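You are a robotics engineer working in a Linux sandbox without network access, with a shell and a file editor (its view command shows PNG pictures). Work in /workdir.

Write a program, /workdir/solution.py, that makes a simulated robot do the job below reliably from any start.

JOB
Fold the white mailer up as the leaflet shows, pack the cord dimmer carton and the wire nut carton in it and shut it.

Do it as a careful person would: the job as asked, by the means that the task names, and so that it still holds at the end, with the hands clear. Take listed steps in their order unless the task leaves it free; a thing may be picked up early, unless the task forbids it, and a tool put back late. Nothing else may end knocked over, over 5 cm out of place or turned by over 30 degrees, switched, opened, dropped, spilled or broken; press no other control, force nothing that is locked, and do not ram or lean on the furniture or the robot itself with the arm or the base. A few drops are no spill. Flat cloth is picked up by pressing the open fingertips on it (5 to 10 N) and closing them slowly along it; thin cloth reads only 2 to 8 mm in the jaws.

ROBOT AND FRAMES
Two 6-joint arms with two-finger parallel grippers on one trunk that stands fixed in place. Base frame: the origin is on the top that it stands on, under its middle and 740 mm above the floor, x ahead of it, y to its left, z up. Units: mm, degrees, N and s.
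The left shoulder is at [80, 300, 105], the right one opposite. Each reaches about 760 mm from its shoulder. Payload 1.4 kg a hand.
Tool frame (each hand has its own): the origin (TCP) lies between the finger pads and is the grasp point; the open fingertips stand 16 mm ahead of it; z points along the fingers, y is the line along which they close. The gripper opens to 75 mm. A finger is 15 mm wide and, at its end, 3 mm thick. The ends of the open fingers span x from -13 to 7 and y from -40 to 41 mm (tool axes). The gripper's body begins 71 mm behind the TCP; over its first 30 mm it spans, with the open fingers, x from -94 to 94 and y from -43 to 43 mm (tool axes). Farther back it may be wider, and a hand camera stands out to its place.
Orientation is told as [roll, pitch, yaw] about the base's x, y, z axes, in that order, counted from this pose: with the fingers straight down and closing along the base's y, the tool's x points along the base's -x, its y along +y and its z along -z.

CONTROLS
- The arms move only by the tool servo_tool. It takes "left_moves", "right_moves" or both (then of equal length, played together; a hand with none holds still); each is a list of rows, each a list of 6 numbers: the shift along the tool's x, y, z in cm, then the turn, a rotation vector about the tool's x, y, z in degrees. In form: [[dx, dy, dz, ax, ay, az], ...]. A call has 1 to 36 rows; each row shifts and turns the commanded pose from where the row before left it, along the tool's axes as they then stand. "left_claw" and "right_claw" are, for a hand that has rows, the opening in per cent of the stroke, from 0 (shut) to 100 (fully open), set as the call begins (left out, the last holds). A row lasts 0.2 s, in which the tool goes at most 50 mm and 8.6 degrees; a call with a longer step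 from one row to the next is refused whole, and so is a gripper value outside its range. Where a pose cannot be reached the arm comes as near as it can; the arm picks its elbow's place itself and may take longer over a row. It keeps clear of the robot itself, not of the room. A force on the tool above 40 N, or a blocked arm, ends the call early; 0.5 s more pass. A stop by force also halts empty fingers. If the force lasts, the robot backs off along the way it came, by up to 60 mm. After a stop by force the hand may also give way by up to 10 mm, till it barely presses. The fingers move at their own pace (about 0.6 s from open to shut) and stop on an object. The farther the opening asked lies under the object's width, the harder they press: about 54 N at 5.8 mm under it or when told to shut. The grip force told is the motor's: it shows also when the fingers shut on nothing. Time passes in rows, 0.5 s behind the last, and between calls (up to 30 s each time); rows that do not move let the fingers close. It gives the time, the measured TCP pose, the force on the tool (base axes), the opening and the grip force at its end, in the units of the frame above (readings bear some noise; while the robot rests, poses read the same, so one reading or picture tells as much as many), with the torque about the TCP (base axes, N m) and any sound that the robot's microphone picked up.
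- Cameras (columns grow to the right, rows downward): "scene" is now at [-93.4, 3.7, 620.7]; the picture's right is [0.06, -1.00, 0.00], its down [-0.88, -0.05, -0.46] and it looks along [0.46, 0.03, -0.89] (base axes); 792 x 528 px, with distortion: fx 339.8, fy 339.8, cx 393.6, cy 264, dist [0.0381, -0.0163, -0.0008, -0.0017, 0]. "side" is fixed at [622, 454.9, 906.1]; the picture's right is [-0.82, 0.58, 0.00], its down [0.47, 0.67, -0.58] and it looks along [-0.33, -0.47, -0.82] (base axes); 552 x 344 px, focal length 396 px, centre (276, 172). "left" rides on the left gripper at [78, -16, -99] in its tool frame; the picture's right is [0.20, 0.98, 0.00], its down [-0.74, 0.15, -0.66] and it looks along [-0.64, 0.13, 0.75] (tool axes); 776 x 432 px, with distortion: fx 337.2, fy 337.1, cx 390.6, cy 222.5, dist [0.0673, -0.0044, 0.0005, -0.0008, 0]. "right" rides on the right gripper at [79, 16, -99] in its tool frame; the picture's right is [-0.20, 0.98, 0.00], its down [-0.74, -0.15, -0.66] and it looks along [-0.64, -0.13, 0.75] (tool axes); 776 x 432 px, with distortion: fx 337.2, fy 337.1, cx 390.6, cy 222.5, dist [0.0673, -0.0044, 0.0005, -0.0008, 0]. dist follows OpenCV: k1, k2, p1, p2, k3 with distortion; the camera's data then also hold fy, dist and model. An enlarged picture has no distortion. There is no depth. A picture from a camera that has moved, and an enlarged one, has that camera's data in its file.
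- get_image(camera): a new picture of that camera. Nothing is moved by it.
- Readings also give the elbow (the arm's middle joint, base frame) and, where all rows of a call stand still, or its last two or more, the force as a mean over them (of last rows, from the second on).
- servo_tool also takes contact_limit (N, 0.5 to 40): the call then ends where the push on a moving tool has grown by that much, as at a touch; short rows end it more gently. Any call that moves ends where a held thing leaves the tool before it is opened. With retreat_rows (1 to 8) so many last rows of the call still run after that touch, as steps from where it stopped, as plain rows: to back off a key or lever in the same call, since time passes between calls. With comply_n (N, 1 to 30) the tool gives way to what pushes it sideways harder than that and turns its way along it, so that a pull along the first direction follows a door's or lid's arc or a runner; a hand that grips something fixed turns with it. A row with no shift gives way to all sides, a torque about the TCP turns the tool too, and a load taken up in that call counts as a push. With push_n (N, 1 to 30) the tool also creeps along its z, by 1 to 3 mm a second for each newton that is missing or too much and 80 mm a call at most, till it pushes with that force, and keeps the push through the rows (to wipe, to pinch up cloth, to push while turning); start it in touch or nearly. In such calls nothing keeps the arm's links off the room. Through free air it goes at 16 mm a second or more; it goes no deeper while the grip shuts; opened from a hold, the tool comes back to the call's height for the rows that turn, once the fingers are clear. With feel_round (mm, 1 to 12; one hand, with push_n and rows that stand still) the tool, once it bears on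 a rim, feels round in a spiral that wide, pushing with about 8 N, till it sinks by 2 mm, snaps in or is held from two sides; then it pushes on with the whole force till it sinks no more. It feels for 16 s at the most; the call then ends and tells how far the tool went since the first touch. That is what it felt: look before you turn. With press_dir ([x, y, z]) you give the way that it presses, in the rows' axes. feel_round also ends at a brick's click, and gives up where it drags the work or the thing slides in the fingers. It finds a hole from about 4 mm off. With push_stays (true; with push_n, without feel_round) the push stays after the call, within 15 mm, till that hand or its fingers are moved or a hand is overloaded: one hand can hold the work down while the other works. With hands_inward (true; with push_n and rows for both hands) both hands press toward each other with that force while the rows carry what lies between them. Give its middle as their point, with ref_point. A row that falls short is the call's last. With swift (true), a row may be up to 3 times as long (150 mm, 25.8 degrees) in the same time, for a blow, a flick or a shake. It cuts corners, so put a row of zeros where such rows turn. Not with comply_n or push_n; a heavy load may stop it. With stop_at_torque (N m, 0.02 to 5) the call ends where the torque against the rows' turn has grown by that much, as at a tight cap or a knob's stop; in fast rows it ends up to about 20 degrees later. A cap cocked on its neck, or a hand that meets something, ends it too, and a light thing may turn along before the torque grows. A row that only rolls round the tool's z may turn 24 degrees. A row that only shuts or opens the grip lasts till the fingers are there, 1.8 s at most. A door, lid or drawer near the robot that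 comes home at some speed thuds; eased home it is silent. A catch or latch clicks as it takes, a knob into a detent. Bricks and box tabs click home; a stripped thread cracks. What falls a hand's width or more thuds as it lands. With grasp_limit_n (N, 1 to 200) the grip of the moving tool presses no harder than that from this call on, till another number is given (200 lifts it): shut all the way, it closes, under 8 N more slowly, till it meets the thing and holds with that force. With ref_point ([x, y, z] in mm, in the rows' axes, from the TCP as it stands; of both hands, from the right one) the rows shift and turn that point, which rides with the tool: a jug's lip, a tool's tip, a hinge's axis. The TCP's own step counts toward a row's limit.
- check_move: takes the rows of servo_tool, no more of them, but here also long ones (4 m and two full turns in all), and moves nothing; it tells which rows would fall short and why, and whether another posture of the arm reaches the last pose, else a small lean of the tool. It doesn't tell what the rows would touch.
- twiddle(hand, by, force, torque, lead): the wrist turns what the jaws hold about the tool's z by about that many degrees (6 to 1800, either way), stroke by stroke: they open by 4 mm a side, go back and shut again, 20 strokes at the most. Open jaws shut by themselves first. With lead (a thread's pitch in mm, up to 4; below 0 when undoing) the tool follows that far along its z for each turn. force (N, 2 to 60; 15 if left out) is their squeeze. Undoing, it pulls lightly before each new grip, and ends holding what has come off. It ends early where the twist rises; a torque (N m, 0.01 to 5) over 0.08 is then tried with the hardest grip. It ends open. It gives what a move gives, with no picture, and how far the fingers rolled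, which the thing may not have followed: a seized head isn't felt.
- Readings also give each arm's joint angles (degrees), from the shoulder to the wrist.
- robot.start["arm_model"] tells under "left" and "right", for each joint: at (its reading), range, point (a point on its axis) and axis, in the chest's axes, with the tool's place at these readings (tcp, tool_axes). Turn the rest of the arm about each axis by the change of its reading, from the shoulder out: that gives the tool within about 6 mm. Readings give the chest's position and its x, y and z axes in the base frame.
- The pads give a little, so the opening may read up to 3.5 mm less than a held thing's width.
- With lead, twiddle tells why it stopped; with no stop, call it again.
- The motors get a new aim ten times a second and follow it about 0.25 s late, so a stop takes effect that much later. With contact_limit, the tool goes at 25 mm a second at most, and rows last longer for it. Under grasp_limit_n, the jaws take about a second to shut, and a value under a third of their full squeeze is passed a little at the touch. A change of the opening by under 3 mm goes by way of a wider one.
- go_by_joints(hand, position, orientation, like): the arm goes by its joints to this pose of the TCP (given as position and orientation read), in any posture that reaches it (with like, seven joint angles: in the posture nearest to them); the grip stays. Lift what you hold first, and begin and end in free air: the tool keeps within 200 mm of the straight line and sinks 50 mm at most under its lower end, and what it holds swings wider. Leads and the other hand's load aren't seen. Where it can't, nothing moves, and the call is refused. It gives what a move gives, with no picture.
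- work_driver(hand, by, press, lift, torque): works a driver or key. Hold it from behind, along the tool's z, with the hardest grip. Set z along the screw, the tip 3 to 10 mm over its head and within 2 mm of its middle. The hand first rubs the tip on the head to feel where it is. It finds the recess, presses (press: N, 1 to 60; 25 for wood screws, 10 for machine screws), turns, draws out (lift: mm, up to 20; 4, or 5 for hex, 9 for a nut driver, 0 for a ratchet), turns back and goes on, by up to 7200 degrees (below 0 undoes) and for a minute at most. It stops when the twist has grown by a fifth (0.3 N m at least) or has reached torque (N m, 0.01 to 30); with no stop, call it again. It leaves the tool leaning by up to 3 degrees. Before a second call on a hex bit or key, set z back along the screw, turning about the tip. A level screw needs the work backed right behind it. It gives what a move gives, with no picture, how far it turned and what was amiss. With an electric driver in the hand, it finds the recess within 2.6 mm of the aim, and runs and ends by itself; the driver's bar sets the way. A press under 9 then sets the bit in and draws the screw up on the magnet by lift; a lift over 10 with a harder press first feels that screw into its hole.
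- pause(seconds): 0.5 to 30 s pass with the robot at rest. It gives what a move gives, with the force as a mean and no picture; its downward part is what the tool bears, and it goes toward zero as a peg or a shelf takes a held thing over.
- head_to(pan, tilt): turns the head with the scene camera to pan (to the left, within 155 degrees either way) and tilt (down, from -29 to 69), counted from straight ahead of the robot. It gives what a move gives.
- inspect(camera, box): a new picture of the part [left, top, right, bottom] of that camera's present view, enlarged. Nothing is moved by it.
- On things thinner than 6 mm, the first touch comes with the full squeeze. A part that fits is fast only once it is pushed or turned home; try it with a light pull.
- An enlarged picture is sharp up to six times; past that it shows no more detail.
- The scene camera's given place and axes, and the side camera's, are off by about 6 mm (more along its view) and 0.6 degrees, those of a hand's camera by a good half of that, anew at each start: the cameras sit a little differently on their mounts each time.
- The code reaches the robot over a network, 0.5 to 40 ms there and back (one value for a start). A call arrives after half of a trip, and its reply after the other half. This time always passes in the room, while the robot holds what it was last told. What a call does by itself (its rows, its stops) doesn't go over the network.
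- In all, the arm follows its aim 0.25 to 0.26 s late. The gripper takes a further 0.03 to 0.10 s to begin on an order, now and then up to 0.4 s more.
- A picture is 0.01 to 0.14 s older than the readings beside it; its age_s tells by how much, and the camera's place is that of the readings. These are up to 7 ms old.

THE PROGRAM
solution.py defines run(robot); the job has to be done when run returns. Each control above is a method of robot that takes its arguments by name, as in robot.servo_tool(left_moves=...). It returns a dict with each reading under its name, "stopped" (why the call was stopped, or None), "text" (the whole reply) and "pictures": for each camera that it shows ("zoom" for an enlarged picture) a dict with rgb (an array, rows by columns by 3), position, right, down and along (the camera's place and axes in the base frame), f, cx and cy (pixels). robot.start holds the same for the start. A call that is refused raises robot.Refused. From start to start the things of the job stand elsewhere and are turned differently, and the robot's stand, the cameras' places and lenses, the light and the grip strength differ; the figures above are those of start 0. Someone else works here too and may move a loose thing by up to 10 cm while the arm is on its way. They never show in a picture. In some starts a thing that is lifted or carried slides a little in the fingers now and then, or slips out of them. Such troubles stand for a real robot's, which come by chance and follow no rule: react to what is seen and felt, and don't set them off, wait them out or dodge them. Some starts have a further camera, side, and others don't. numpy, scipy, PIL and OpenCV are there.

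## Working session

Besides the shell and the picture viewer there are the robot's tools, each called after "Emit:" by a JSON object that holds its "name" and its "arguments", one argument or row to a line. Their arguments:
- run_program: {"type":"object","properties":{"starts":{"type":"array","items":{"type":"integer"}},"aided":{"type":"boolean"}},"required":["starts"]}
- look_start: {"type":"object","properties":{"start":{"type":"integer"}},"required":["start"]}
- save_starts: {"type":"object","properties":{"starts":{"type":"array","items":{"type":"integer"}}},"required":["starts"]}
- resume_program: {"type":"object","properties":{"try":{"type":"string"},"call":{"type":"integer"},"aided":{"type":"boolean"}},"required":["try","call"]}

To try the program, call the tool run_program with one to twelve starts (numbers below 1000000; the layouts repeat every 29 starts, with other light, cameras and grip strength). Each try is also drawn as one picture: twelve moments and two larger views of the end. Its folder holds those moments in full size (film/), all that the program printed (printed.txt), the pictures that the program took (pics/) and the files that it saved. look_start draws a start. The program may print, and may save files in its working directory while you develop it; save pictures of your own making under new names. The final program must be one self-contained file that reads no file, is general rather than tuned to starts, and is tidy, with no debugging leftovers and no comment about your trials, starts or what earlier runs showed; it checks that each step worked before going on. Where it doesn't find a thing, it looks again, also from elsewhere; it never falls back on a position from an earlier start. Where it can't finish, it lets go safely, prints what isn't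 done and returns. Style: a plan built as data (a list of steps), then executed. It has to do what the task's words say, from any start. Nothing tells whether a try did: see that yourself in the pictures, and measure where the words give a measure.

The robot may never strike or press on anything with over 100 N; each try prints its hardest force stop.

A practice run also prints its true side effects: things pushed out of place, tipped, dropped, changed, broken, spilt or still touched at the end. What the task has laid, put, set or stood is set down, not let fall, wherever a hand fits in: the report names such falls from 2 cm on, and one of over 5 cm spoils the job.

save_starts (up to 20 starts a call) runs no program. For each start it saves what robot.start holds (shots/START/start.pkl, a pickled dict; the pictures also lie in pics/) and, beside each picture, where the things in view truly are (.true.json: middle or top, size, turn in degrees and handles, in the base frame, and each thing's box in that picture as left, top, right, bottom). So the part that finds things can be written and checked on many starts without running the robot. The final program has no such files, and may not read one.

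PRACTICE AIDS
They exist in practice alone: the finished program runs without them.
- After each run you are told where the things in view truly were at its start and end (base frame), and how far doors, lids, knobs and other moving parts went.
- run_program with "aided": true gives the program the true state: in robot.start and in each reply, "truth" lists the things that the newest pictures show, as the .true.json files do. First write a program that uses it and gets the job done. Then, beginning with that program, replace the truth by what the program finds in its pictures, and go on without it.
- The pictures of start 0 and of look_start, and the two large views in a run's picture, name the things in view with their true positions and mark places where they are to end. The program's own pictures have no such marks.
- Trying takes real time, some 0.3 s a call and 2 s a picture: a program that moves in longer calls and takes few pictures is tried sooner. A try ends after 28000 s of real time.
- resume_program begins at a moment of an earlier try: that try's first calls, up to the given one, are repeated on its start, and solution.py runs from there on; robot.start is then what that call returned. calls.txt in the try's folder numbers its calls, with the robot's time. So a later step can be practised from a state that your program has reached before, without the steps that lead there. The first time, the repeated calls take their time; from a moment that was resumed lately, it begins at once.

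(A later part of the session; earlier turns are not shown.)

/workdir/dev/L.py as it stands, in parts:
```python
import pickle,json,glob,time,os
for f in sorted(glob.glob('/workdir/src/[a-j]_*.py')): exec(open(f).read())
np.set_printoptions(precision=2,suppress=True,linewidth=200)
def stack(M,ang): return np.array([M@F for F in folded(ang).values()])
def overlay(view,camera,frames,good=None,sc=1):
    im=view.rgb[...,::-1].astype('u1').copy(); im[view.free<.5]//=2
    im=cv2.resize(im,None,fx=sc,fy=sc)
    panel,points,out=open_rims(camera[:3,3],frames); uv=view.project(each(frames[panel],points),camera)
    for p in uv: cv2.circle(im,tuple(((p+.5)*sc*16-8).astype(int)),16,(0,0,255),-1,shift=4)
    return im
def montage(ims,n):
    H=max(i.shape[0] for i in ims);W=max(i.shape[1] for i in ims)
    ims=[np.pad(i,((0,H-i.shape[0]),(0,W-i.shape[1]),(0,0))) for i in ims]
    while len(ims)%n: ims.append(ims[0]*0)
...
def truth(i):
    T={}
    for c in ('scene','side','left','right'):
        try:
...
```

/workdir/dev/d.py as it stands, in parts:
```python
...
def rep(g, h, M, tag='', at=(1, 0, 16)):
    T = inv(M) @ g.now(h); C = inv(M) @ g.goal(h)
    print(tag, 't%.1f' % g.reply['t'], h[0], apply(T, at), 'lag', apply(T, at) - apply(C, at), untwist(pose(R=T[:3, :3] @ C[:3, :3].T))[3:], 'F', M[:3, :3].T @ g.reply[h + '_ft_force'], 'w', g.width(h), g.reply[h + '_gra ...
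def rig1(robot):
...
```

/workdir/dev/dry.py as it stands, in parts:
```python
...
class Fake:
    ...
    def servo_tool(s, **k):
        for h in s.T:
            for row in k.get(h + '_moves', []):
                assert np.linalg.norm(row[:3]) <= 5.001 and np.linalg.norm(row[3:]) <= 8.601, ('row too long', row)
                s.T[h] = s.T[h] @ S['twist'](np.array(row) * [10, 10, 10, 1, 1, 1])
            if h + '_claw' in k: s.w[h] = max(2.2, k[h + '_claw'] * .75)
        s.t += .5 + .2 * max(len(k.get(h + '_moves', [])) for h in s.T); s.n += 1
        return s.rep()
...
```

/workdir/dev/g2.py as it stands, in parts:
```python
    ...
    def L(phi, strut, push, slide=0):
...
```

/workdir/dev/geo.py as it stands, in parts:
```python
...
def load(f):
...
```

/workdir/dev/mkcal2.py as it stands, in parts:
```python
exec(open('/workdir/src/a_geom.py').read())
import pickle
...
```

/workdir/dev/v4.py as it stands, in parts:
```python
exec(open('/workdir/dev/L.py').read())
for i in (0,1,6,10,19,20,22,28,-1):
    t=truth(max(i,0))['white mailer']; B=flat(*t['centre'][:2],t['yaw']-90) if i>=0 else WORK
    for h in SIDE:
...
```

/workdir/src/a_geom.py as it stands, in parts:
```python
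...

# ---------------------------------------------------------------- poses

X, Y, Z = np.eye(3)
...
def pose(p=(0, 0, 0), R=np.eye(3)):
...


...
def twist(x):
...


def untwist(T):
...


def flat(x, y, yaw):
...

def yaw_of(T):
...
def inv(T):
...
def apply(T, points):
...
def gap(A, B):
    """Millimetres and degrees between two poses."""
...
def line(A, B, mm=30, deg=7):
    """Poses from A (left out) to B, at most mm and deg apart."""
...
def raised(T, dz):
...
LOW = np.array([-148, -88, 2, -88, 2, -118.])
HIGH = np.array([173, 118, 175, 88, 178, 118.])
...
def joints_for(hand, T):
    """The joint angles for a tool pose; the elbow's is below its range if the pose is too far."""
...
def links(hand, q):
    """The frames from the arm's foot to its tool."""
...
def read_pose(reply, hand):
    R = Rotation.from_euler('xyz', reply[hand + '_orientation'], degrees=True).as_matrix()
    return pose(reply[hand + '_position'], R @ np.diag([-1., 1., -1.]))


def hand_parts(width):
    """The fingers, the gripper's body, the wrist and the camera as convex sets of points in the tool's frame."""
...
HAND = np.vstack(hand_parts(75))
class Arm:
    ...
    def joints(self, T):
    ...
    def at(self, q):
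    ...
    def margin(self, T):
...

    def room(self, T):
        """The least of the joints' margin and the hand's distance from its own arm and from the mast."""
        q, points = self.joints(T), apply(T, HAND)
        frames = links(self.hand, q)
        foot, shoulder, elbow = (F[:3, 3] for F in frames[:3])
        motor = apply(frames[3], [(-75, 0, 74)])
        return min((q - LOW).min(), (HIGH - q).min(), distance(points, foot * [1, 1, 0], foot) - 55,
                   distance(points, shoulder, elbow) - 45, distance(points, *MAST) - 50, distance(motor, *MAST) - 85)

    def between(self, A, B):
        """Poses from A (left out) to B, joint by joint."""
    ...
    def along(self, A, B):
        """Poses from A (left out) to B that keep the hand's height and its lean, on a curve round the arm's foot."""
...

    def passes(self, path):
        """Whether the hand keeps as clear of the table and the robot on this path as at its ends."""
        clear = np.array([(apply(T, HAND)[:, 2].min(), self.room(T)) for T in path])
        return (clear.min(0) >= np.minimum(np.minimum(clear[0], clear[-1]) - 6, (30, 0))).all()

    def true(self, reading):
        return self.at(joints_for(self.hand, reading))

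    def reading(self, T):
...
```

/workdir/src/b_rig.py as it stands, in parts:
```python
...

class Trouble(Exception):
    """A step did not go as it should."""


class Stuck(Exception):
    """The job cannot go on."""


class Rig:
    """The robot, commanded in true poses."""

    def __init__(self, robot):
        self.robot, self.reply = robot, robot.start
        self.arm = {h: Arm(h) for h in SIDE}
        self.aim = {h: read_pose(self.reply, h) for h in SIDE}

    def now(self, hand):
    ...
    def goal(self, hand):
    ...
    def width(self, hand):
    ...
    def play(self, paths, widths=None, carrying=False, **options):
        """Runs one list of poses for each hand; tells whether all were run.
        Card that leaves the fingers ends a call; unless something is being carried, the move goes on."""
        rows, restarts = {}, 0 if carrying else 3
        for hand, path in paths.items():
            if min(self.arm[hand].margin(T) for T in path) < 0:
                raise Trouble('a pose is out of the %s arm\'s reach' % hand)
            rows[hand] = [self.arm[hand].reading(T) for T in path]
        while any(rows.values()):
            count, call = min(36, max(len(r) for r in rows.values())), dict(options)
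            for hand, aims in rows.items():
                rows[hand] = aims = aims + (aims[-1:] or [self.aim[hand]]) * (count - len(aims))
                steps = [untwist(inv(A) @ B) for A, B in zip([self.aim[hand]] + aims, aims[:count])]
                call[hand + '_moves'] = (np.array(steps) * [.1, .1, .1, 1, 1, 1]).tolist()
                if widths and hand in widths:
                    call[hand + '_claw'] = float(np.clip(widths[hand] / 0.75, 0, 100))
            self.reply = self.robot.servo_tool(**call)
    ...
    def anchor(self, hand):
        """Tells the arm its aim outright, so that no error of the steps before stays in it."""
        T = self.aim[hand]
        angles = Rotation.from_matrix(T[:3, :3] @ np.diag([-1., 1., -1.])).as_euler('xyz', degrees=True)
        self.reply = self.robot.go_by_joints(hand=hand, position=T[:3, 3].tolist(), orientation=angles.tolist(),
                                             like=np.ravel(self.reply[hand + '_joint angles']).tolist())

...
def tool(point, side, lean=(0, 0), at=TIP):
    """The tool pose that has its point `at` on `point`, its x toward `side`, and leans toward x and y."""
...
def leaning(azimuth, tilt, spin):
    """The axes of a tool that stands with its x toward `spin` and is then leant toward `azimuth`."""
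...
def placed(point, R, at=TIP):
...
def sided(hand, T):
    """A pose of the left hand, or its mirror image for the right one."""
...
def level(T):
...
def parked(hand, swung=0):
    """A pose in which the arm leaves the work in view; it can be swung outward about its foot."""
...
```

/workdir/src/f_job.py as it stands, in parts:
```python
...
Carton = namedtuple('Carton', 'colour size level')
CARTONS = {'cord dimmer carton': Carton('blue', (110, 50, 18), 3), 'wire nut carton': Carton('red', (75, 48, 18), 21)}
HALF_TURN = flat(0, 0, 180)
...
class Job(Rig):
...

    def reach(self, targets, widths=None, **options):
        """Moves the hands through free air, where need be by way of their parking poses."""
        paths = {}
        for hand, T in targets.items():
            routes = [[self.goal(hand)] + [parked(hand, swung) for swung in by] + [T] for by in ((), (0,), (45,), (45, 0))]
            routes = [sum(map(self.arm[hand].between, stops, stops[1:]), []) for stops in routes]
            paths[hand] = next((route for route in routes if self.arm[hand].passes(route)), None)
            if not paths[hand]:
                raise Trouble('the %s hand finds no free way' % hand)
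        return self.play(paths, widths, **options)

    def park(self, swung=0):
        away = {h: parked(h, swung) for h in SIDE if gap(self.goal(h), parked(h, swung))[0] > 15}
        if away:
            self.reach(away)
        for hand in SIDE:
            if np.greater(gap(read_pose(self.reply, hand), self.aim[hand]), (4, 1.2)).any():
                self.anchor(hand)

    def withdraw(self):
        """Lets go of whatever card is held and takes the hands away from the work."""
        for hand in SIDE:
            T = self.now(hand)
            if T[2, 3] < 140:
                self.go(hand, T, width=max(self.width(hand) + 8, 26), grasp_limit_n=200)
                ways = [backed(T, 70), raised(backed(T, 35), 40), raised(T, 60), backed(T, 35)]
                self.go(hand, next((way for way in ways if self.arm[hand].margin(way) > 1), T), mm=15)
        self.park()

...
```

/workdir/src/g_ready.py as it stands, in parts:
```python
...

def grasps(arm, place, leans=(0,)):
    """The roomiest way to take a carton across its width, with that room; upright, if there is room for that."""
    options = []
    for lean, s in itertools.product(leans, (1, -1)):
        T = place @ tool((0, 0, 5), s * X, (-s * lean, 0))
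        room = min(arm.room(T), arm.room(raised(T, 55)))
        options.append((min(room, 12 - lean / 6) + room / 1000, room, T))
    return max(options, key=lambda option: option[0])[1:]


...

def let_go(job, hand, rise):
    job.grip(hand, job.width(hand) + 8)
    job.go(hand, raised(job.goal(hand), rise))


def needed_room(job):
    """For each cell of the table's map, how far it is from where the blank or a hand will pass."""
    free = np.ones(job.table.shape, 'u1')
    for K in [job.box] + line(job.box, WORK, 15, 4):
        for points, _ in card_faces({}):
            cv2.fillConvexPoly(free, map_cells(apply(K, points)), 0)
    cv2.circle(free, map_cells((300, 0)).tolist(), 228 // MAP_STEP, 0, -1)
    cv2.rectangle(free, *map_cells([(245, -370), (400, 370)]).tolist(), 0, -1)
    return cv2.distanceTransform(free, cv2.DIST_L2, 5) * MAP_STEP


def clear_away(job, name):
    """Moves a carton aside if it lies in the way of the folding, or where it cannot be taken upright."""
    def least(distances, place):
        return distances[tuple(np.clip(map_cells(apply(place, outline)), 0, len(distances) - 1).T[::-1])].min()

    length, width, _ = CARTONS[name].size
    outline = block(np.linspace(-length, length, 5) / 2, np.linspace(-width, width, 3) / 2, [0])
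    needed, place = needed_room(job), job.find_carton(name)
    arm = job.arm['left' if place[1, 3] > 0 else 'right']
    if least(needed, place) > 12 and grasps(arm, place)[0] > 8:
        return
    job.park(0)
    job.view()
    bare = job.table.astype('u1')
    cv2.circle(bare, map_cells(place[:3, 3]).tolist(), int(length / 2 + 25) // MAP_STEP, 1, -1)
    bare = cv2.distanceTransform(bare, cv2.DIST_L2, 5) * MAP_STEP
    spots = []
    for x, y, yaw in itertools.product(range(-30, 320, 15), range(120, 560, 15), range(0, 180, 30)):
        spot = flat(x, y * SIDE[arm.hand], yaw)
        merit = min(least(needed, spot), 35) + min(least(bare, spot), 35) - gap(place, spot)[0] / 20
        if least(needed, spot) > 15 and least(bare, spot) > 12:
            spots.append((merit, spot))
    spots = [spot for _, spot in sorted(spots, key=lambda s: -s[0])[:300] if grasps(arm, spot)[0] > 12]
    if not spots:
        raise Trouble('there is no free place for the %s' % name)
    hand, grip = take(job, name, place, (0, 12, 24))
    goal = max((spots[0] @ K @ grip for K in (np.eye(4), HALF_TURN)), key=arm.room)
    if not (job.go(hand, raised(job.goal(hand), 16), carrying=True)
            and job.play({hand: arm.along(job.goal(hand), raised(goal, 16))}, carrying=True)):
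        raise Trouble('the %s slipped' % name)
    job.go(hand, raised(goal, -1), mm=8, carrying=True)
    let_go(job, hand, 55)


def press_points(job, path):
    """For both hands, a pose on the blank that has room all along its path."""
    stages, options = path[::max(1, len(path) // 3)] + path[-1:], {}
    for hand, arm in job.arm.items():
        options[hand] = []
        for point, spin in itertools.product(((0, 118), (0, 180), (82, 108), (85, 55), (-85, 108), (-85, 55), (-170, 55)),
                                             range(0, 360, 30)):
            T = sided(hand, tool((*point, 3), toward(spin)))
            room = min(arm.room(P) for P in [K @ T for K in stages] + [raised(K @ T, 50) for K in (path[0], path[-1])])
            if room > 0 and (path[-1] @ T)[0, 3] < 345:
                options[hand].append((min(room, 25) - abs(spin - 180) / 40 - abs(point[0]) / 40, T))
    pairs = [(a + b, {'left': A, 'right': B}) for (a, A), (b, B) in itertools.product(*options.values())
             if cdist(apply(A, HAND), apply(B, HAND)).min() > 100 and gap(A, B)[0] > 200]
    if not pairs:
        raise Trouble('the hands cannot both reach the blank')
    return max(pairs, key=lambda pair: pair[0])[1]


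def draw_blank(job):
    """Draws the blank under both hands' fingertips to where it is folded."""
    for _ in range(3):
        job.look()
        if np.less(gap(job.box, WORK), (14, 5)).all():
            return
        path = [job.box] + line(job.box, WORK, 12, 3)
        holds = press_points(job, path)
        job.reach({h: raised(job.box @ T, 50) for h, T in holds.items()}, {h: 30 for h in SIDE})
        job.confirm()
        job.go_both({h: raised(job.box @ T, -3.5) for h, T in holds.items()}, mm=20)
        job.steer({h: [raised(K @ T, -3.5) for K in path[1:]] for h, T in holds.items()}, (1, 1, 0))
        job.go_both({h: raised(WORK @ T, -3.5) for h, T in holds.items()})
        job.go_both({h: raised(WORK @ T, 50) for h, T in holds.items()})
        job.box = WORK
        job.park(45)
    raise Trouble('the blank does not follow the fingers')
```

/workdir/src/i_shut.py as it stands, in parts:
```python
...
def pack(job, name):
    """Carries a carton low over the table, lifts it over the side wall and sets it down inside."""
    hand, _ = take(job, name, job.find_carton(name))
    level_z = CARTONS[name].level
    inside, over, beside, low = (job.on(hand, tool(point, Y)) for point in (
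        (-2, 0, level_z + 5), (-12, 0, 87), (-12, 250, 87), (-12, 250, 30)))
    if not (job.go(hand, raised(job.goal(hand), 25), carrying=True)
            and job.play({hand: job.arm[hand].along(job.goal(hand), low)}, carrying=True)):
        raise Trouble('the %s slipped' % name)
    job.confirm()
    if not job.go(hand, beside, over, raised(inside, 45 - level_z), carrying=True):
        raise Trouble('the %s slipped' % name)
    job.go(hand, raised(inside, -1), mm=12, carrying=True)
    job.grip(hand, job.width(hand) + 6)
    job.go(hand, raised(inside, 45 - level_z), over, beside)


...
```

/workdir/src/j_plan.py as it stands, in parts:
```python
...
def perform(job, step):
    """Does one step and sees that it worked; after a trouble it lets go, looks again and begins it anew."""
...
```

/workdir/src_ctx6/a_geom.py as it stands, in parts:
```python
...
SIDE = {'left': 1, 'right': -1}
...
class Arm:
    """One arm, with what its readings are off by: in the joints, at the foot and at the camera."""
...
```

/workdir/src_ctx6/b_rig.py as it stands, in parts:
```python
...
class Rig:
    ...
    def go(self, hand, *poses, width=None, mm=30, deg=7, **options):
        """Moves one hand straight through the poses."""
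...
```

```bash
cd /workdir && cat > dev/dry2.py <<'E'
# kinematic dry run of the whole plan on layouts: python3 dev/dry2.py [upto] layouts...
import sys, traceback
exec(open('/workdir/dev/L.py').read())
class Fake:
    class Refused(Exception): pass
    def __init__(s, start):
        s.T = {h: read_pose(start, h) for h in SIDE}; s.w = {h: 75 for h in SIDE}; s.t = 0; s.n = 0; s.start = s.rep(); s.held = 2.2; s.track = []
    def rep(s):
        r = dict(t=s.t, stopped=None, text='')
        for h, T in s.T.items():
            r[h + '_position'] = T[:3, 3]; r[h + '_orientation'] = Rotation.from_matrix(T[:3, :3] @ np.diag([-1., 1, -1])).as_euler('xyz', degrees=True)
            r[h + '_width'] = s.w[h]; r[h + '_joint angles'] = [0] * 7; r[h + '_ft_force'] = np.zeros(3); r[h + '_grasp_force'] = 57
        return r
    def servo_tool(s, **k):
        for h in s.T:
            if h + '_claw' in k: s.w[h] = max(s.held, k[h + '_claw'] * .75)
            for row in k.get(h + '_moves', []):
                assert np.linalg.norm(row[:3]) <= 5.001 and np.linalg.norm(row[3:]) <= 8.601, ('row too long', row)
                s.T[h] = s.T[h] @ twist(np.array(row) * [10, 10, 10, 1, 1, 1]); s.track.append((h, s.T[h], s.w[h], s.step))
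        s.t += .5 + .2 * max(len(k.get(h + '_moves', [])) for h in s.T); s.n += 1
        return s.rep()
    def pause(s, seconds): s.t += seconds; return s.rep()
    def go_by_joints(s, **k): return s.rep()
    def head_to(s, **k): return s.rep()
class Dry(Job):
    def view(s, *a, **k): return None
    def look(s, expected=()): dict.update(s.angles, expected)
    def confirm(s): pass
    def find_box(s): return True
    def find_carton(s, name): s.park(0); return s.C[name]
    def spot(s, view, name, guess, radius): s.robot.held = CARTONS[name].size[1]; s.cur = name; return guess
    def grip(s, hand, width, force=200, rows=3):
        if force == 13: s.robot.held = 68
        super().grip(hand, width, force, rows)
        if width > 50 and getattr(s, 'cur', None):
            s.C[s.cur] = level(s.goal(hand) @ pose((0,0,16))); print('   put', s.cur[:4], s.C[s.cur][:2, 3].round(), round(yaw_of(s.C[s.cur]))); s.cur = None
        if force != 22: s.robot.held = 2.2
    def play(s, paths, *a, **k):
        for h, p in paths.items():
            m = [min(s.arm[h].margin(T), s.arm[h].room(T) + 8) for T in p]; i = int(np.argmin(m))
            if m[i] < 2.5:
                fr = [f for f in traceback.extract_stack() if f.name not in ('go', 'travel', 'go_both', 'grip', 'play', 'reach', 'steer')][-1]
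                print('   margin %.1f room %.0f' % (s.arm[h].margin(p[i]), s.arm[h].room(p[i])), h, i, len(p), s.arm[h].joints(p[i]).round(), fr.name, fr.lineno)
        return super().play(paths, *a, **k)
def dry(i, steps, verbose=False):
    start = pickle.load(open('/workdir/shots/%d/start.pkl' % i, 'rb')); T = truth(i); f = Fake(start); job = Dry(f)
    t = T['white mailer']; job.box = flat(*t['centre'][:2], t['yaw'] - 90)
    job.C = {n: flat(*T[n]['centre'][:2], T[n]['yaw']) for n in CARTONS}
    yy, xx = np.mgrid[:301, :301] * 5. - 750; xx += 150
    job.table = (xx < 360) & (xx > -100) & (yy > min(-345, job.C['wire nut carton'][1, 3] - 120)) & (np.hypot(xx, yy) > 70) & (np.hypot(xx - 60, abs(yy) - 300) > 70) & (np.hypot(xx - 30, yy - 640) > 130)
    print('layout', i, job.box[:2, 3], round(yaw_of(job.box)), [C[:2, 3] for C in job.C.values()])
    for step in steps:
        if step.action is calibrate: continue
        f.step = step.what; t0, c0 = f.t, time.time()
        try: perform(job, step)
        except Exception as e:
            print('   FAILED', step.what, repr(e))
            if not isinstance(e, (Stuck, Trouble)): traceback.print_exc()
            break
        if verbose or time.time() - c0 > 8: print('  %-45s %4.0f s  (cpu %.1f)' % (step.what, f.t - t0, time.time() - c0))
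    return f
if __name__ == '__main__':
    if sys.argv[1] == 'all':
        f = dry(int(sys.argv[2]), PLAN, True); print(f.t, f.n); pickle.dump(f.track, open('/tmp/track.pkl', 'wb'))
    else:
        for i in sys.argv[2:]: dry(int(i), PLAN[:5] + ([Step('x', lambda j: setattr(j, 'box', TURNED))] + [s for s in PLAN if s.action is pack]))
E
python3 dev/dry2.py all 0
```

```text
layout 0 [172.   8.] 11 [array([195., 359.]), array([ 300., -334.])]
  find the flat mailer                             2 s  (cpu 0.1)
   margin 29.7 room -36 left 10 20 [-31. -19. 140.  58.  90. -11.] clear_away 123
   put cord [180. 406.] -90
  make room by the cord dimmer carton             14 s  (cpu 1.0)
make room by the wire nut carton: the left hand finds no free way; trying again
   margin 31.7 room -12 right 11 18 [-30. -12. 136.  56.  90.  13.] clear_away 123
   put wire [ 180. -376.] 90
  make room by the wire nut carton                18 s  (cpu 1.0)
  draw the blank between the hands                12 s  (cpu 0.6)
  break the crease of the front wall              17 s  (cpu 0.1)
raise the front wall and the back wall: the right hand finds no free way; trying again
raise the front wall and the back wall: the right hand finds no free way; trying again
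   FAILED raise the front wall and the back wall Stuck(Trouble('the right hand finds no free way'))
62.50000000000001 37
```

```bash
cd /workdir && cat > /tmp/a.py <<'E'
exec(open('/workdir/dev/L.py').read())
a=Arm('right'); hold=WORK@placed((-175, -110, 3), leaning(240, 8, 150))
for T in a.between(parked('right'),raised(hold,50)): print(a.joints(T).round(), round(a.room(T)), apply(T,HAND)[:,2].min().round(), T[:3,3].round())
a=Arm('left'); T=raised(grasps(a,flat(180,406,90))[1],55)
for P in (parked('left'),parked('left',45)):
  print([round(a.room(K)) for K in [T]+a.between(T,P)], a.joints(T).round(), a.joints(P).round())
E
python3 /tmp/a.py
```

```text
[ 17. -35. 126.  62.  96. -39.] 26 120.0 [ 257. -287.  151.]
[ 18. -33. 126.  62.  95. -31.] 26 111.0 [ 251. -275.  138.]
[ 20. -31. 127.  62.  93. -24.] 25 102.0 [ 244. -264.  127.]
[ 21. -29. 128.  61.  92. -16.] 11 94.0 [ 237. -252.  116.]
[ 22. -27. 129.  61.  90.  -9.] 6 87.0 [ 228. -240.  106.]
[ 23. -25. 130.  61.  89.  -1.] 14 79.0 [ 220. -228.   97.]
[ 25. -24. 130.  61.  87.   6.] 2 69.0 [ 211. -217.   89.]
[ 26. -22. 131.  61.  86.  14.] -2 61.0 [ 202. -206.   82.]
[ 27. -20. 132.  61.  84.  21.] 7 54.0 [ 193. -195.   75.]
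[ 29. -18. 133.  61.  83.  29.] 24 48.0 [ 184. -185.   69.]
[21, 21, 20, 11, 4, 0, -1, 3, 10, 14, 9, 7, 9, 13, 21, 25, 25, 25, 26, 26, 26] [-52. -17. 130.  67.  90.  38.] [ 16. -36. 125.  62.  98. -46.]
[21, 22, 12, 2, -1, 4, 14, 9, 7, 13, 23, 25, 26, 26, 26] [-52. -17. 130.  67.  90.  38.] [-29. -36. 125.  62.  98. -46.]
```

```bash
cd /workdir && python3 - <<'E'
s=open('src/a_geom.py').read()
i=s.index("    def passes("); j=s.index("    def true(self")
s=s[:i]+'''    def clearance(self, path):
        """How well the hand keeps clear of the table and the robot on this path; below zero it does not."""
        low = [apply(T, HAND)[:, 2].min() for T in path]
        return min(min(low) - min(low[0] - 6, low[-1] - 6, 30), min(map(self.room, path)) + 10)

'''+s[j:]
open('src/a_geom.py','w').write(s)

s=open('src/f_job.py').read()
i=s.index("    def reach("); j=s.index("    def withdraw(")
s=s[:i]+'''    def reach(self, targets, widths=None, **options):
        """Moves the hands through free air, where need be by way of their parking poses."""
        paths = {}
        for hand, T in targets.items():
            arm = self.arm[hand]
            routes = [[self.goal(hand)] + [parked(hand, swung) for swung in by] + [T] for by in ((), (0,), (45,))]
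            routes = [sum(map(arm.between, stops, stops[1:]), stops[:1]) for stops in routes]
            paths[hand] = max(routes, key=lambda route: min(arm.clearance(route), 0))[1:]
        if not self.play(paths, widths, **options):
            raise Trouble('a hand met something on its way')
        for hand in targets:
            if np.greater(gap(read_pose(self.reply, hand), self.aim[hand]), (4, 1.2)).any():
                self.anchor(hand)

    def park(self, swung=0):
        self.reach({h: parked(h, swung) for h in SIDE if gap(self.goal(h), parked(h, swung))[0] > 15})

'''+s[j:]
open('src/f_job.py','w').write(s)

s=open('src/g_ready.py').read()
i=s.index("def grasps("); j=s.index("def let_go(")
s=s[:i]+'''def grasp(arm, place, leans=(0,)):
    """How to take a carton across its width, upright if there is room, and the room on its way to the box."""
    options = []
    for lean, s in itertools.product(leans, (1, -1)):
        T = place @ tool((0, 0, 5), s * X, (-s * lean, 0))
        room = min(arm.room(T), arm.room(raised(T, 55)))
        if room > 0:
            room = min(room, *[arm.room(P) + 8 for P in arm.along(raised(T, 25), sided(arm.hand, tool((290, 260, 30), Y)))])
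        options.append((min(room, 10 - lean / 6) + room / 1000, T, room))
    return max(options, key=lambda option: option[0])[1:]


def take(job, name, place, leans=(0,)):
    """Grips a carton, after a look from close by. Gives the hand and its pose against the carton."""
    hand = 'left' if place[1, 3] > 0 else 'right'
    for _ in range(4):
        planned = grasp(job.arm[hand], place, leans)[0]
        job.reach({hand: raised(planned, 55)}, {hand: 75}, grasp_limit_n=200)
        place = job.spot(job.view(hand), name, place, 130)
        if place is None:
            raise Trouble('the %s is gone' % name)
        T = grasp(job.arm[hand], place, leans)[0]
        if np.less(gap(planned, T), (20, 15)).all():
            job.go(hand, raised(T, 35), T, mm=20)
            job.grip(hand, 0, 22)
            if abs(job.width(hand) - CARTONS[name].size[1]) < 5:
                return hand, inv(place) @ T
            break
    raise Trouble('the %s is not in the fingers' % name)


def carry(job, hand, name, rise, goal):
    """Lifts the carton a little and carries it, close over the table, to the goal."""
    lifted = raised(job.goal(hand), rise)
    if not job.play({hand: line(job.goal(hand), lifted) + job.arm[hand].along(lifted, goal)}, carrying=True):
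        raise Trouble('the %s slipped' % name)


'''+s[s.index("def needed_room("):]
s=s.replace("grasps(arm, place)[0] > 8:","grasp(arm, place)[1] > 6:")
i=s.index("    spots = [spot for _, spot"); j=s.index("def press_points(")
s=s[:i]+'''    hand, grip = take(job, name, place, (0, 12, 24))
    goals = (spot @ K @ grip for _, spot in sorted(spots, key=lambda s: -s[0])[:400] if grasp(arm, spot)[1] > 12
             for K in (np.eye(4), HALF_TURN))
    goal = next((T for T in goals if arm.room(T) > 5 and min(map(arm.room, arm.along(job.goal(hand), T))) > -8), None)
    if goal is None:
        raise Trouble('there is no free place for the %s' % name)
    carry(job, hand, name, 16, raised(goal, 16))
    job.go(hand, raised(goal, -1), mm=8, carrying=True)
    job.grip(hand, job.width(hand) + 14)
    job.go(hand, raised(goal, 55))


'''+s[j:]
open('src/g_ready.py','w').write(s)
s=open('src/i_shut.py').read()
i=s.index("    if not (job.go(hand, raised(job.goal(hand), 25)"); j=s.index("    job.confirm()")
s=s[:i]+"    carry(job, hand, name, 25, low)\n"+s[j:]
open('src/i_shut.py','w').write(s)
E
python3 dev/dry2.py all 0
```

```text
layout 0 [172.   8.] 11 [array([195., 359.]), array([ 300., -334.])]
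  find the flat mailer                             2 s  (cpu 0.1)
   put cord [211. 420.] -150
  make room by the cord dimmer carton             12 s  (cpu 1.7)
   put wire [ 180. -359.] -90
  make room by the wire nut carton                12 s  (cpu 1.6)
  draw the blank between the hands                12 s  (cpu 0.6)
  break the crease of the front wall              17 s  (cpu 0.2)
   margin 1.4 room 1 left 7 19 [ 29.  28.  71.  87.  55. -59.] raise_walls 90
  raise the front wall and the back wall          56 s  (cpu 0.4)
  turn the box round                              24 s  (cpu 0.3)
  stand the front wall upright                    25 s  (cpu 0.3)
  fold the left back ear in                       27 s  (cpu 0.3)
  fold the left front ear in                      27 s  (cpu 0.3)
  fold the right back ear in                      27 s  (cpu 0.3)
  fold the right front ear in                     27 s  (cpu 0.3)
  roll the left side wall in                      38 s  (cpu 0.5)
  roll the right side wall in                     38 s  (cpu 0.5)
   put cord [283.  -1.] 90
  pack the cord dimmer carton                     18 s  (cpu 0.2)
   put wire [283.   1.] -90
  pack the wire nut carton                        15 s  (cpu 0.3)
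  fold the wings of the lid                       41 s  (cpu 0.5)
  fold the flap                                   19 s  (cpu 0.3)
  shut the lid                                    33 s  (cpu 0.3)
472.30000000000024 227
```

```bash
cd /workdir && python3 - <<'E'
s=open('src/a_geom.py').read()
s=s.replace('''    def room(self, T):''','''    def within(self, T):
        """T, or if it lies just beyond the joints' ranges, the nearest pose that does not."""
        if self.margin(T) > 0.5:
            return T
        near = self.at(least_squares(lambda q: untwist(inv(T) @ self.at(q)) * [3, 3, 3, 1, 1, 1],
                                     np.clip(self.joints(T), LOW + 1, HIGH - 1), bounds=(LOW + 0.5, HIGH - 0.5)).x)
        if np.greater(gap(T, near), (3, 8)).any():
            raise Trouble('a pose is out of the %s arm\\'s reach' % self.hand)
        return near

    def room(self, T):''')
s=s.replace('''# ---------------------------------------------------------------- poses
''','''
class Trouble(Exception):
    """A step did not go as it should."""


class Stuck(Exception):
    """The job cannot go on."""


# ---------------------------------------------------------------- poses
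''')
open('src/a_geom.py','w').write(s)
s=open('src/b_rig.py').read()
i=s.index("class Trouble"); j=s.index("class Rig:")
s=s[:i]+s[j:]
i=s.index("            if min(self.arm[hand].margin(T)"); j=s.index("        while any(rows")
s=s[:i]+'''            aims = [self.aim[hand]] + [self.arm[hand].reading(self.arm[hand].within(T)) for T in path]
            rows[hand] = [T for A, B in zip(aims, aims[1:]) for T in line(A, B, 49, 8.55)]
'''+s[j:]
open('src/b_rig.py','w').write(s)
E
python3 dev/dry2.py all 0 | tail -1; python3 - <<'E'
exec(open('/workdir/dev/L.py').read())
tr=pickle.load(open('/tmp/track.pkl','rb'))
out={}
for h,T,w,st in tr:
    q=joints_for(h,T); m=np.minimum(q-LOW,HIGH-q); k=m.argmin(); e=links(h,q)[2][:3,3]
    o=out.setdefault((st,h),[99,0,999,None]); 
    if m[k]<o[0]: o[0]=m[k]; o[1]=k+1
    if e[0]<o[2]: o[2]=e[0]; o[3]=e
for k,v in out.items(): print(k,'margin %.1f j%d'%tuple(v[:2]),'elbow',v[3].round())
im=np.zeros((700,1200,3),'u1')
def px(P): return np.c_[600-P[:,1],500-P[:,0]].astype('i4')
for zmax,col in ((45,(80,80,80)),(26,(0,0,255))):
  for h,T,w,st in tr:
    if 'carton' in st or 'draw' in st: continue
    for part in hand_parts(w):
        P=apply(T,part); E=np.array([a+(b-a)*u for a in P for b in P for u in np.linspace(0,1,8)]); E=E[E[:,2]<zmax]
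        if len(E)>2: cv2.fillConvexPoly(im,cv2.convexHull(px(E)),col)
cv2.circle(im,(600,200),228,(255,255,255)); cv2.rectangle(im,(230,100),(970,255),(255,255,255))
for c in ((600,500),(300,440),(900,440)): cv2.circle(im,c,45,(0,255,0))
cv2.imwrite('/workdir/pics/t.png',im)
E
```

```text
472.5000000000002 227
('find the flat mailer', 'left') margin 6.8 j4 elbow [-59. 233. 318.]
('find the flat mailer', 'right') margin 8.5 j4 elbow [ -59. -233.  318.]
('make room by the cord dimmer carton', 'left') margin 17.8 j4 elbow [-77. 302. 318.]
('make room by the cord dimmer carton', 'right') margin 26.3 j4 elbow [ -77. -302.  318.]
('make room by the wire nut carton', 'left') margin 23.6 j4 elbow [-71. 337. 318.]
('make room by the wire nut carton', 'right') margin 12.9 j4 elbow [ -71. -284.  321.]
('draw the blank between the hands', 'left') margin 24.3 j4 elbow [-61. 342. 324.]
('draw the blank between the hands', 'right') margin 15.1 j4 elbow [ -74. -310.  319.]
('break the crease of the front wall', 'left') margin 17.5 j4 elbow [-71. 337. 318.]
('break the crease of the front wall', 'right') margin 26.3 j4 elbow [ -77. -302.  318.]
('raise the front wall and the back wall', 'left') margin 1.4 j4 elbow [-71. 337. 318.]
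('raise the front wall and the back wall', 'right') margin 23.0 j3 elbow [ -74. -363.  309.]
('turn the box round', 'left') margin 3.6 j4 elbow [-71. 337. 318.]
('stand the front wall upright', 'left') margin 26.3 j4 elbow [-71. 337. 318.]
('stand the front wall upright', 'right') margin 26.3 j4 elbow [ -71. -337.  318.]
('fold the left back ear in', 'left') margin 19.8 j3 elbow [-71. 337. 318.]
('fold the left back ear in', 'right') margin 26.3 j4 elbow [ -71. -337.  318.]
('fold the left front ear in', 'left') margin 7.8 j4 elbow [-71. 337. 318.]
('fold the left front ear in', 'right') margin 26.3 j4 elbow [ -71. -337.  318.]
('fold the right back ear in', 'left') margin 26.3 j4 elbow [-71. 337. 318.]
('fold the right back ear in', 'right') margin 19.8 j3 elbow [ -71. -337.  318.]
('fold the right front ear in', 'left') margin 26.3 j4 elbow [-71. 337. 318.]
('fold the right front ear in', 'right') margin 7.8 j4 elbow [ -71. -337.  318.]
('roll the left side wall in', 'left') margin 14.8 j4 elbow [-71. 337. 318.]
('roll the left side wall in', 'right') margin 15.2 j5 elbow [ -71. -337.  318.]
('roll the right side wall in', 'left') margin 15.2 j5 elbow [-71. 337. 318.]
('roll the right side wall in', 'right') margin 14.8 j4 elbow [ -71. -337.  318.]
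('pack the cord dimmer carton', 'left') margin 9.4 j4 elbow [-65. 326. 324.]
('pack the wire nut carton', 'left') margin 18.5 j4 elbow [-71. 337. 318.]
('pack the wire nut carton', 'right') margin 9.4 j4 elbow [ -74. -311.  319.]
('fold the wings of the lid', 'left') margin 15.6 j5 elbow [-71. 337. 318.]
('fold the wings of the lid', 'right') margin 15.6 j5 elbow [ -71. -337.  318.]
('fold the flap', 'left') margin 7.3 j3 elbow [-78. 370. 303.]
('fold the flap', 'right') margin 26.3 j4 elbow [ -71. -337.  318.]
('shut the lid', 'left') margin 8.3 j4 elbow [-71. 337. 318.]
('shut the lid', 'right') margin 26.3 j4 elbow [ -71. -337.  318.]
```

View /workdir/pics/t.png

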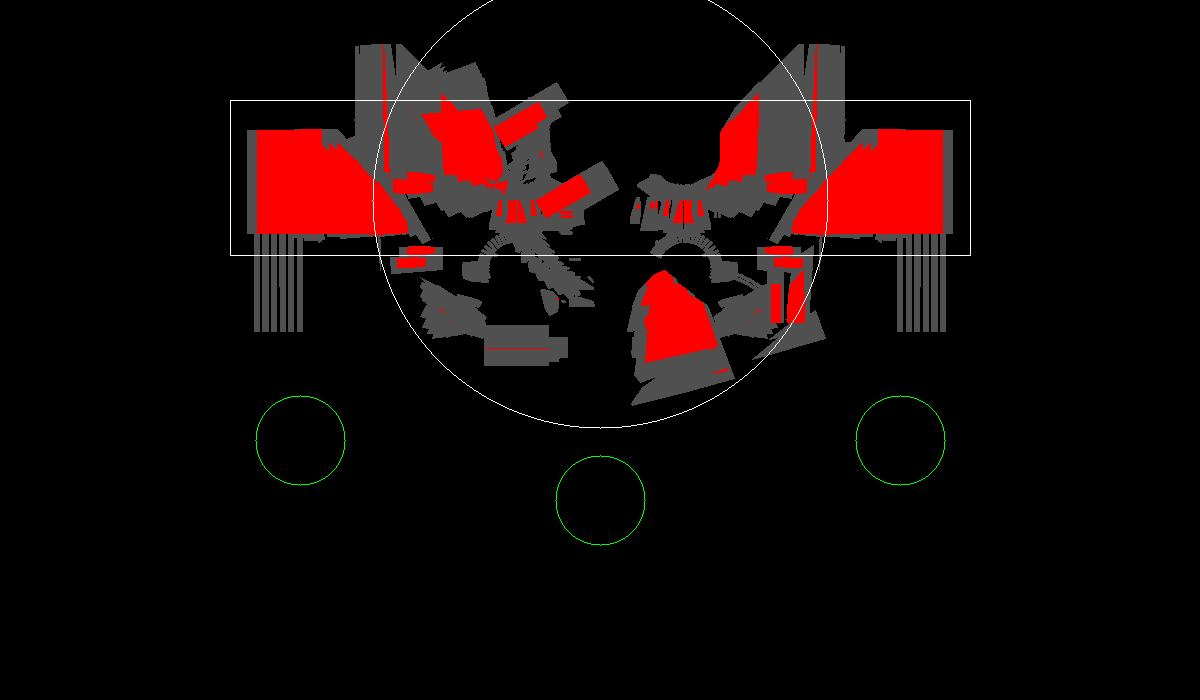

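```bash
cd /workdir && (python3 dev/dry2.py 0 1 2 4 5 6 7 8 9 10 11 12 13 14 > /tmp/d1.txt 2>&1 & python3 dev/dry2.py 15 16 17 18 19 20 21 22 23 24 25 26 27 28 > /tmp/d2.txt 2>&1; wait); cat /tmp/d1.txt /tmp/d2.txt | grep -v 'put .* \[28[23]\.' | cut -c1-150
```

```text
layout 1 [296.   7.] 5 [array([250., 429.]), array([ 250., -322.])]
   put wire [ 180. -361.] 90
layout 2 [205. 102.] 30 [array([257., 592.]), array([ 238., -100.])]
   put wire [ 195. -269.] -90
layout 4 [190. 166.] 11 [array([276., 486.]), array([ 237., -121.])]
   put wire [ -14. -194.] -120
   margin 21.0 room -15 right 3 22 [ 72. -31. 131.  67.  93.  12.] draw_blank 159
layout 5 [183.  28.] -22 [array([253., 387.]), array([ 284., -208.])]
   put cord [256. 435.] 180
   put wire [ 195. -269.] -90
layout 6 [203. 211.] -25 [array([197., 614.]), array([231., -83.])]
   put wire [ -14. -194.] -120
   margin 21.0 room -15 right 3 23 [ 72. -31. 131.  67.  93.  12.] draw_blank 159
layout 7 [182.  76.] 20 [array([128., 428.]), array([ 297., -189.])]
   put wire [ 195. -271.] 90
layout 8 [220. 127.] 28 [array([178., 535.]), array([ 188., -189.])]
   put wire [ -15. -181.] 60
layout 9 [219. 157.] -14 [array([123., 517.]), array([ 137., -177.])]
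   put wire [ -15. -181.] 60
layout 10 [248. 226.] 17 [array([ 95., 529.]), array([146., -73.])]
   put wire [ 195. -271.] 90
layout 11 [235. 112.] 16 [array([197., 456.]), array([ 151., -174.])]
   put wire [ 195. -271.] 90
layout 12 [211. 200.] -20 [array([249., 598.]), array([  15., -128.])]
   margin -38.3 room -38 right 18 19 [ 88. -61. 155.  63.  80. 156.] take 67
make room by the wire nut carton: a pose is out of the right arm's reach; trying again
   margin -38.3 room -38 right 18 19 [ 88. -61. 155.  63.  80. 156.] take 67
make room by the wire nut carton: a pose is out of the right arm's reach; trying again
   margin -38.3 room -38 right 18 19 [ 88. -61. 155.  63.  80. 156.] take 67
   FAILED make room by the wire nut carton Stuck(Trouble("a pose is out of the right arm's reach"))
layout 13 [189.  37.] 7 [array([259., 339.]), array([ 172., -449.])]
   put cord [211. 420.] -150
layout 14 [244. 172.] 16 [array([138., 615.]), array([  94., -107.])]
   put wire [ -14. -194.] -120
   margin 21.0 room -15 right 3 21 [ 72. -31. 131.  67.  93.  12.] draw_blank 159
layout 16 [266. 175.] 15 [array([130., 449.]), array([ 192., -209.])]
   put cord [134. 450.] 0
   margin 23.3 room -10 left 13 32 [-59. -32. 131.  65.  89.  15.] park 48
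   put wire [ -15. -181.] 60
layout 17 [250.  75.] -20 [array([162., 519.]), array([  70., -132.])]
   put wire [ 195. -271.] 90
layout 18 [217. 197.] 13 [array([206., 557.]), array([ 123., -123.])]
   put wire [ -15. -181.] 60
layout 19 [148.  27.] 18 [array([155., 464.]), array([ 250., -235.])]
   put wire [ 195. -286.] 90
layout 20 [236. 218.] 27 [array([ 53., 573.]), array([241., -60.])]
   put wire [ -14. -194.] -120
   margin 21.0 room -15 right 3 24 [ 72. -31. 131.  67.  93.  12.] draw_blank 159
layout 21 [253. 135.] -30 [array([122., 525.]), array([ 161., -159.])]
   put wire [ -15. -181.] 60
layout 22 [200. -68.] 21 [array([230., 364.]), array([ 180., -417.])]
   put cord [211. 420.] -150
layout 23 [194.  94.] 35 [array([275., 500.]), array([ 189., -220.])]
   put wire [ 195. -269.] -90
layout 24 [316.  48.] -23 [array([223., 492.]), array([ 204., -222.])]
   put wire [ -15. -181.] 60
layout 25 [176. 101.] -22 [array([262., 555.]), array([ 188., -155.])]
   put wire [ 195. -271.] 90
layout 26 [217. 127.] 15 [array([159., 532.]), array([ 200., -116.])]
   put wire [ 195. -269.] -90
layout 27 [267. 138.] -8 [array([170., 648.]), array([123., -71.])]
   put wire [ 195. -269.] -90
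layout 28 [248. 207.] -32 [array([266., 563.]), array([136., -90.])]
   put wire [ -14. -194.] -120
   margin 21.0 room -15 right 3 24 [ 72. -31. 131.  67.  93.  12.] draw_blank 159
```

```bash
cd /workdir && cat > /tmp/a.py <<'E'
exec(open('/workdir/dev/L.py').read())
a=Arm('right'); C=flat(15,-128,114)
for sk in (-35,-25,0,25,35):
  print(sk,[[int(min(a.room(T),a.room(raised(T,55)))) for T in [C@flat(off,0,sk)@tool((0,0,5),-X,(l,0)) for l in (-20,-10,0,10)]] for off in (0,-20)])
E
python3 /tmp/a.py
```

```text
-35 [[-9, -15, -28, -37], [-21, -14, -10, -22]]
-25 [[-33, -13, -29, -36], [-45, -29, -15, -25]]
0 [[-34, -17, -51, -69], [-46, -27, -33, -64]]
25 [[2, -19, -54, -71], [4, 0, -34, -55]]
35 [[-4, -20, -48, -55], [15, 0, -29, -41]]
```

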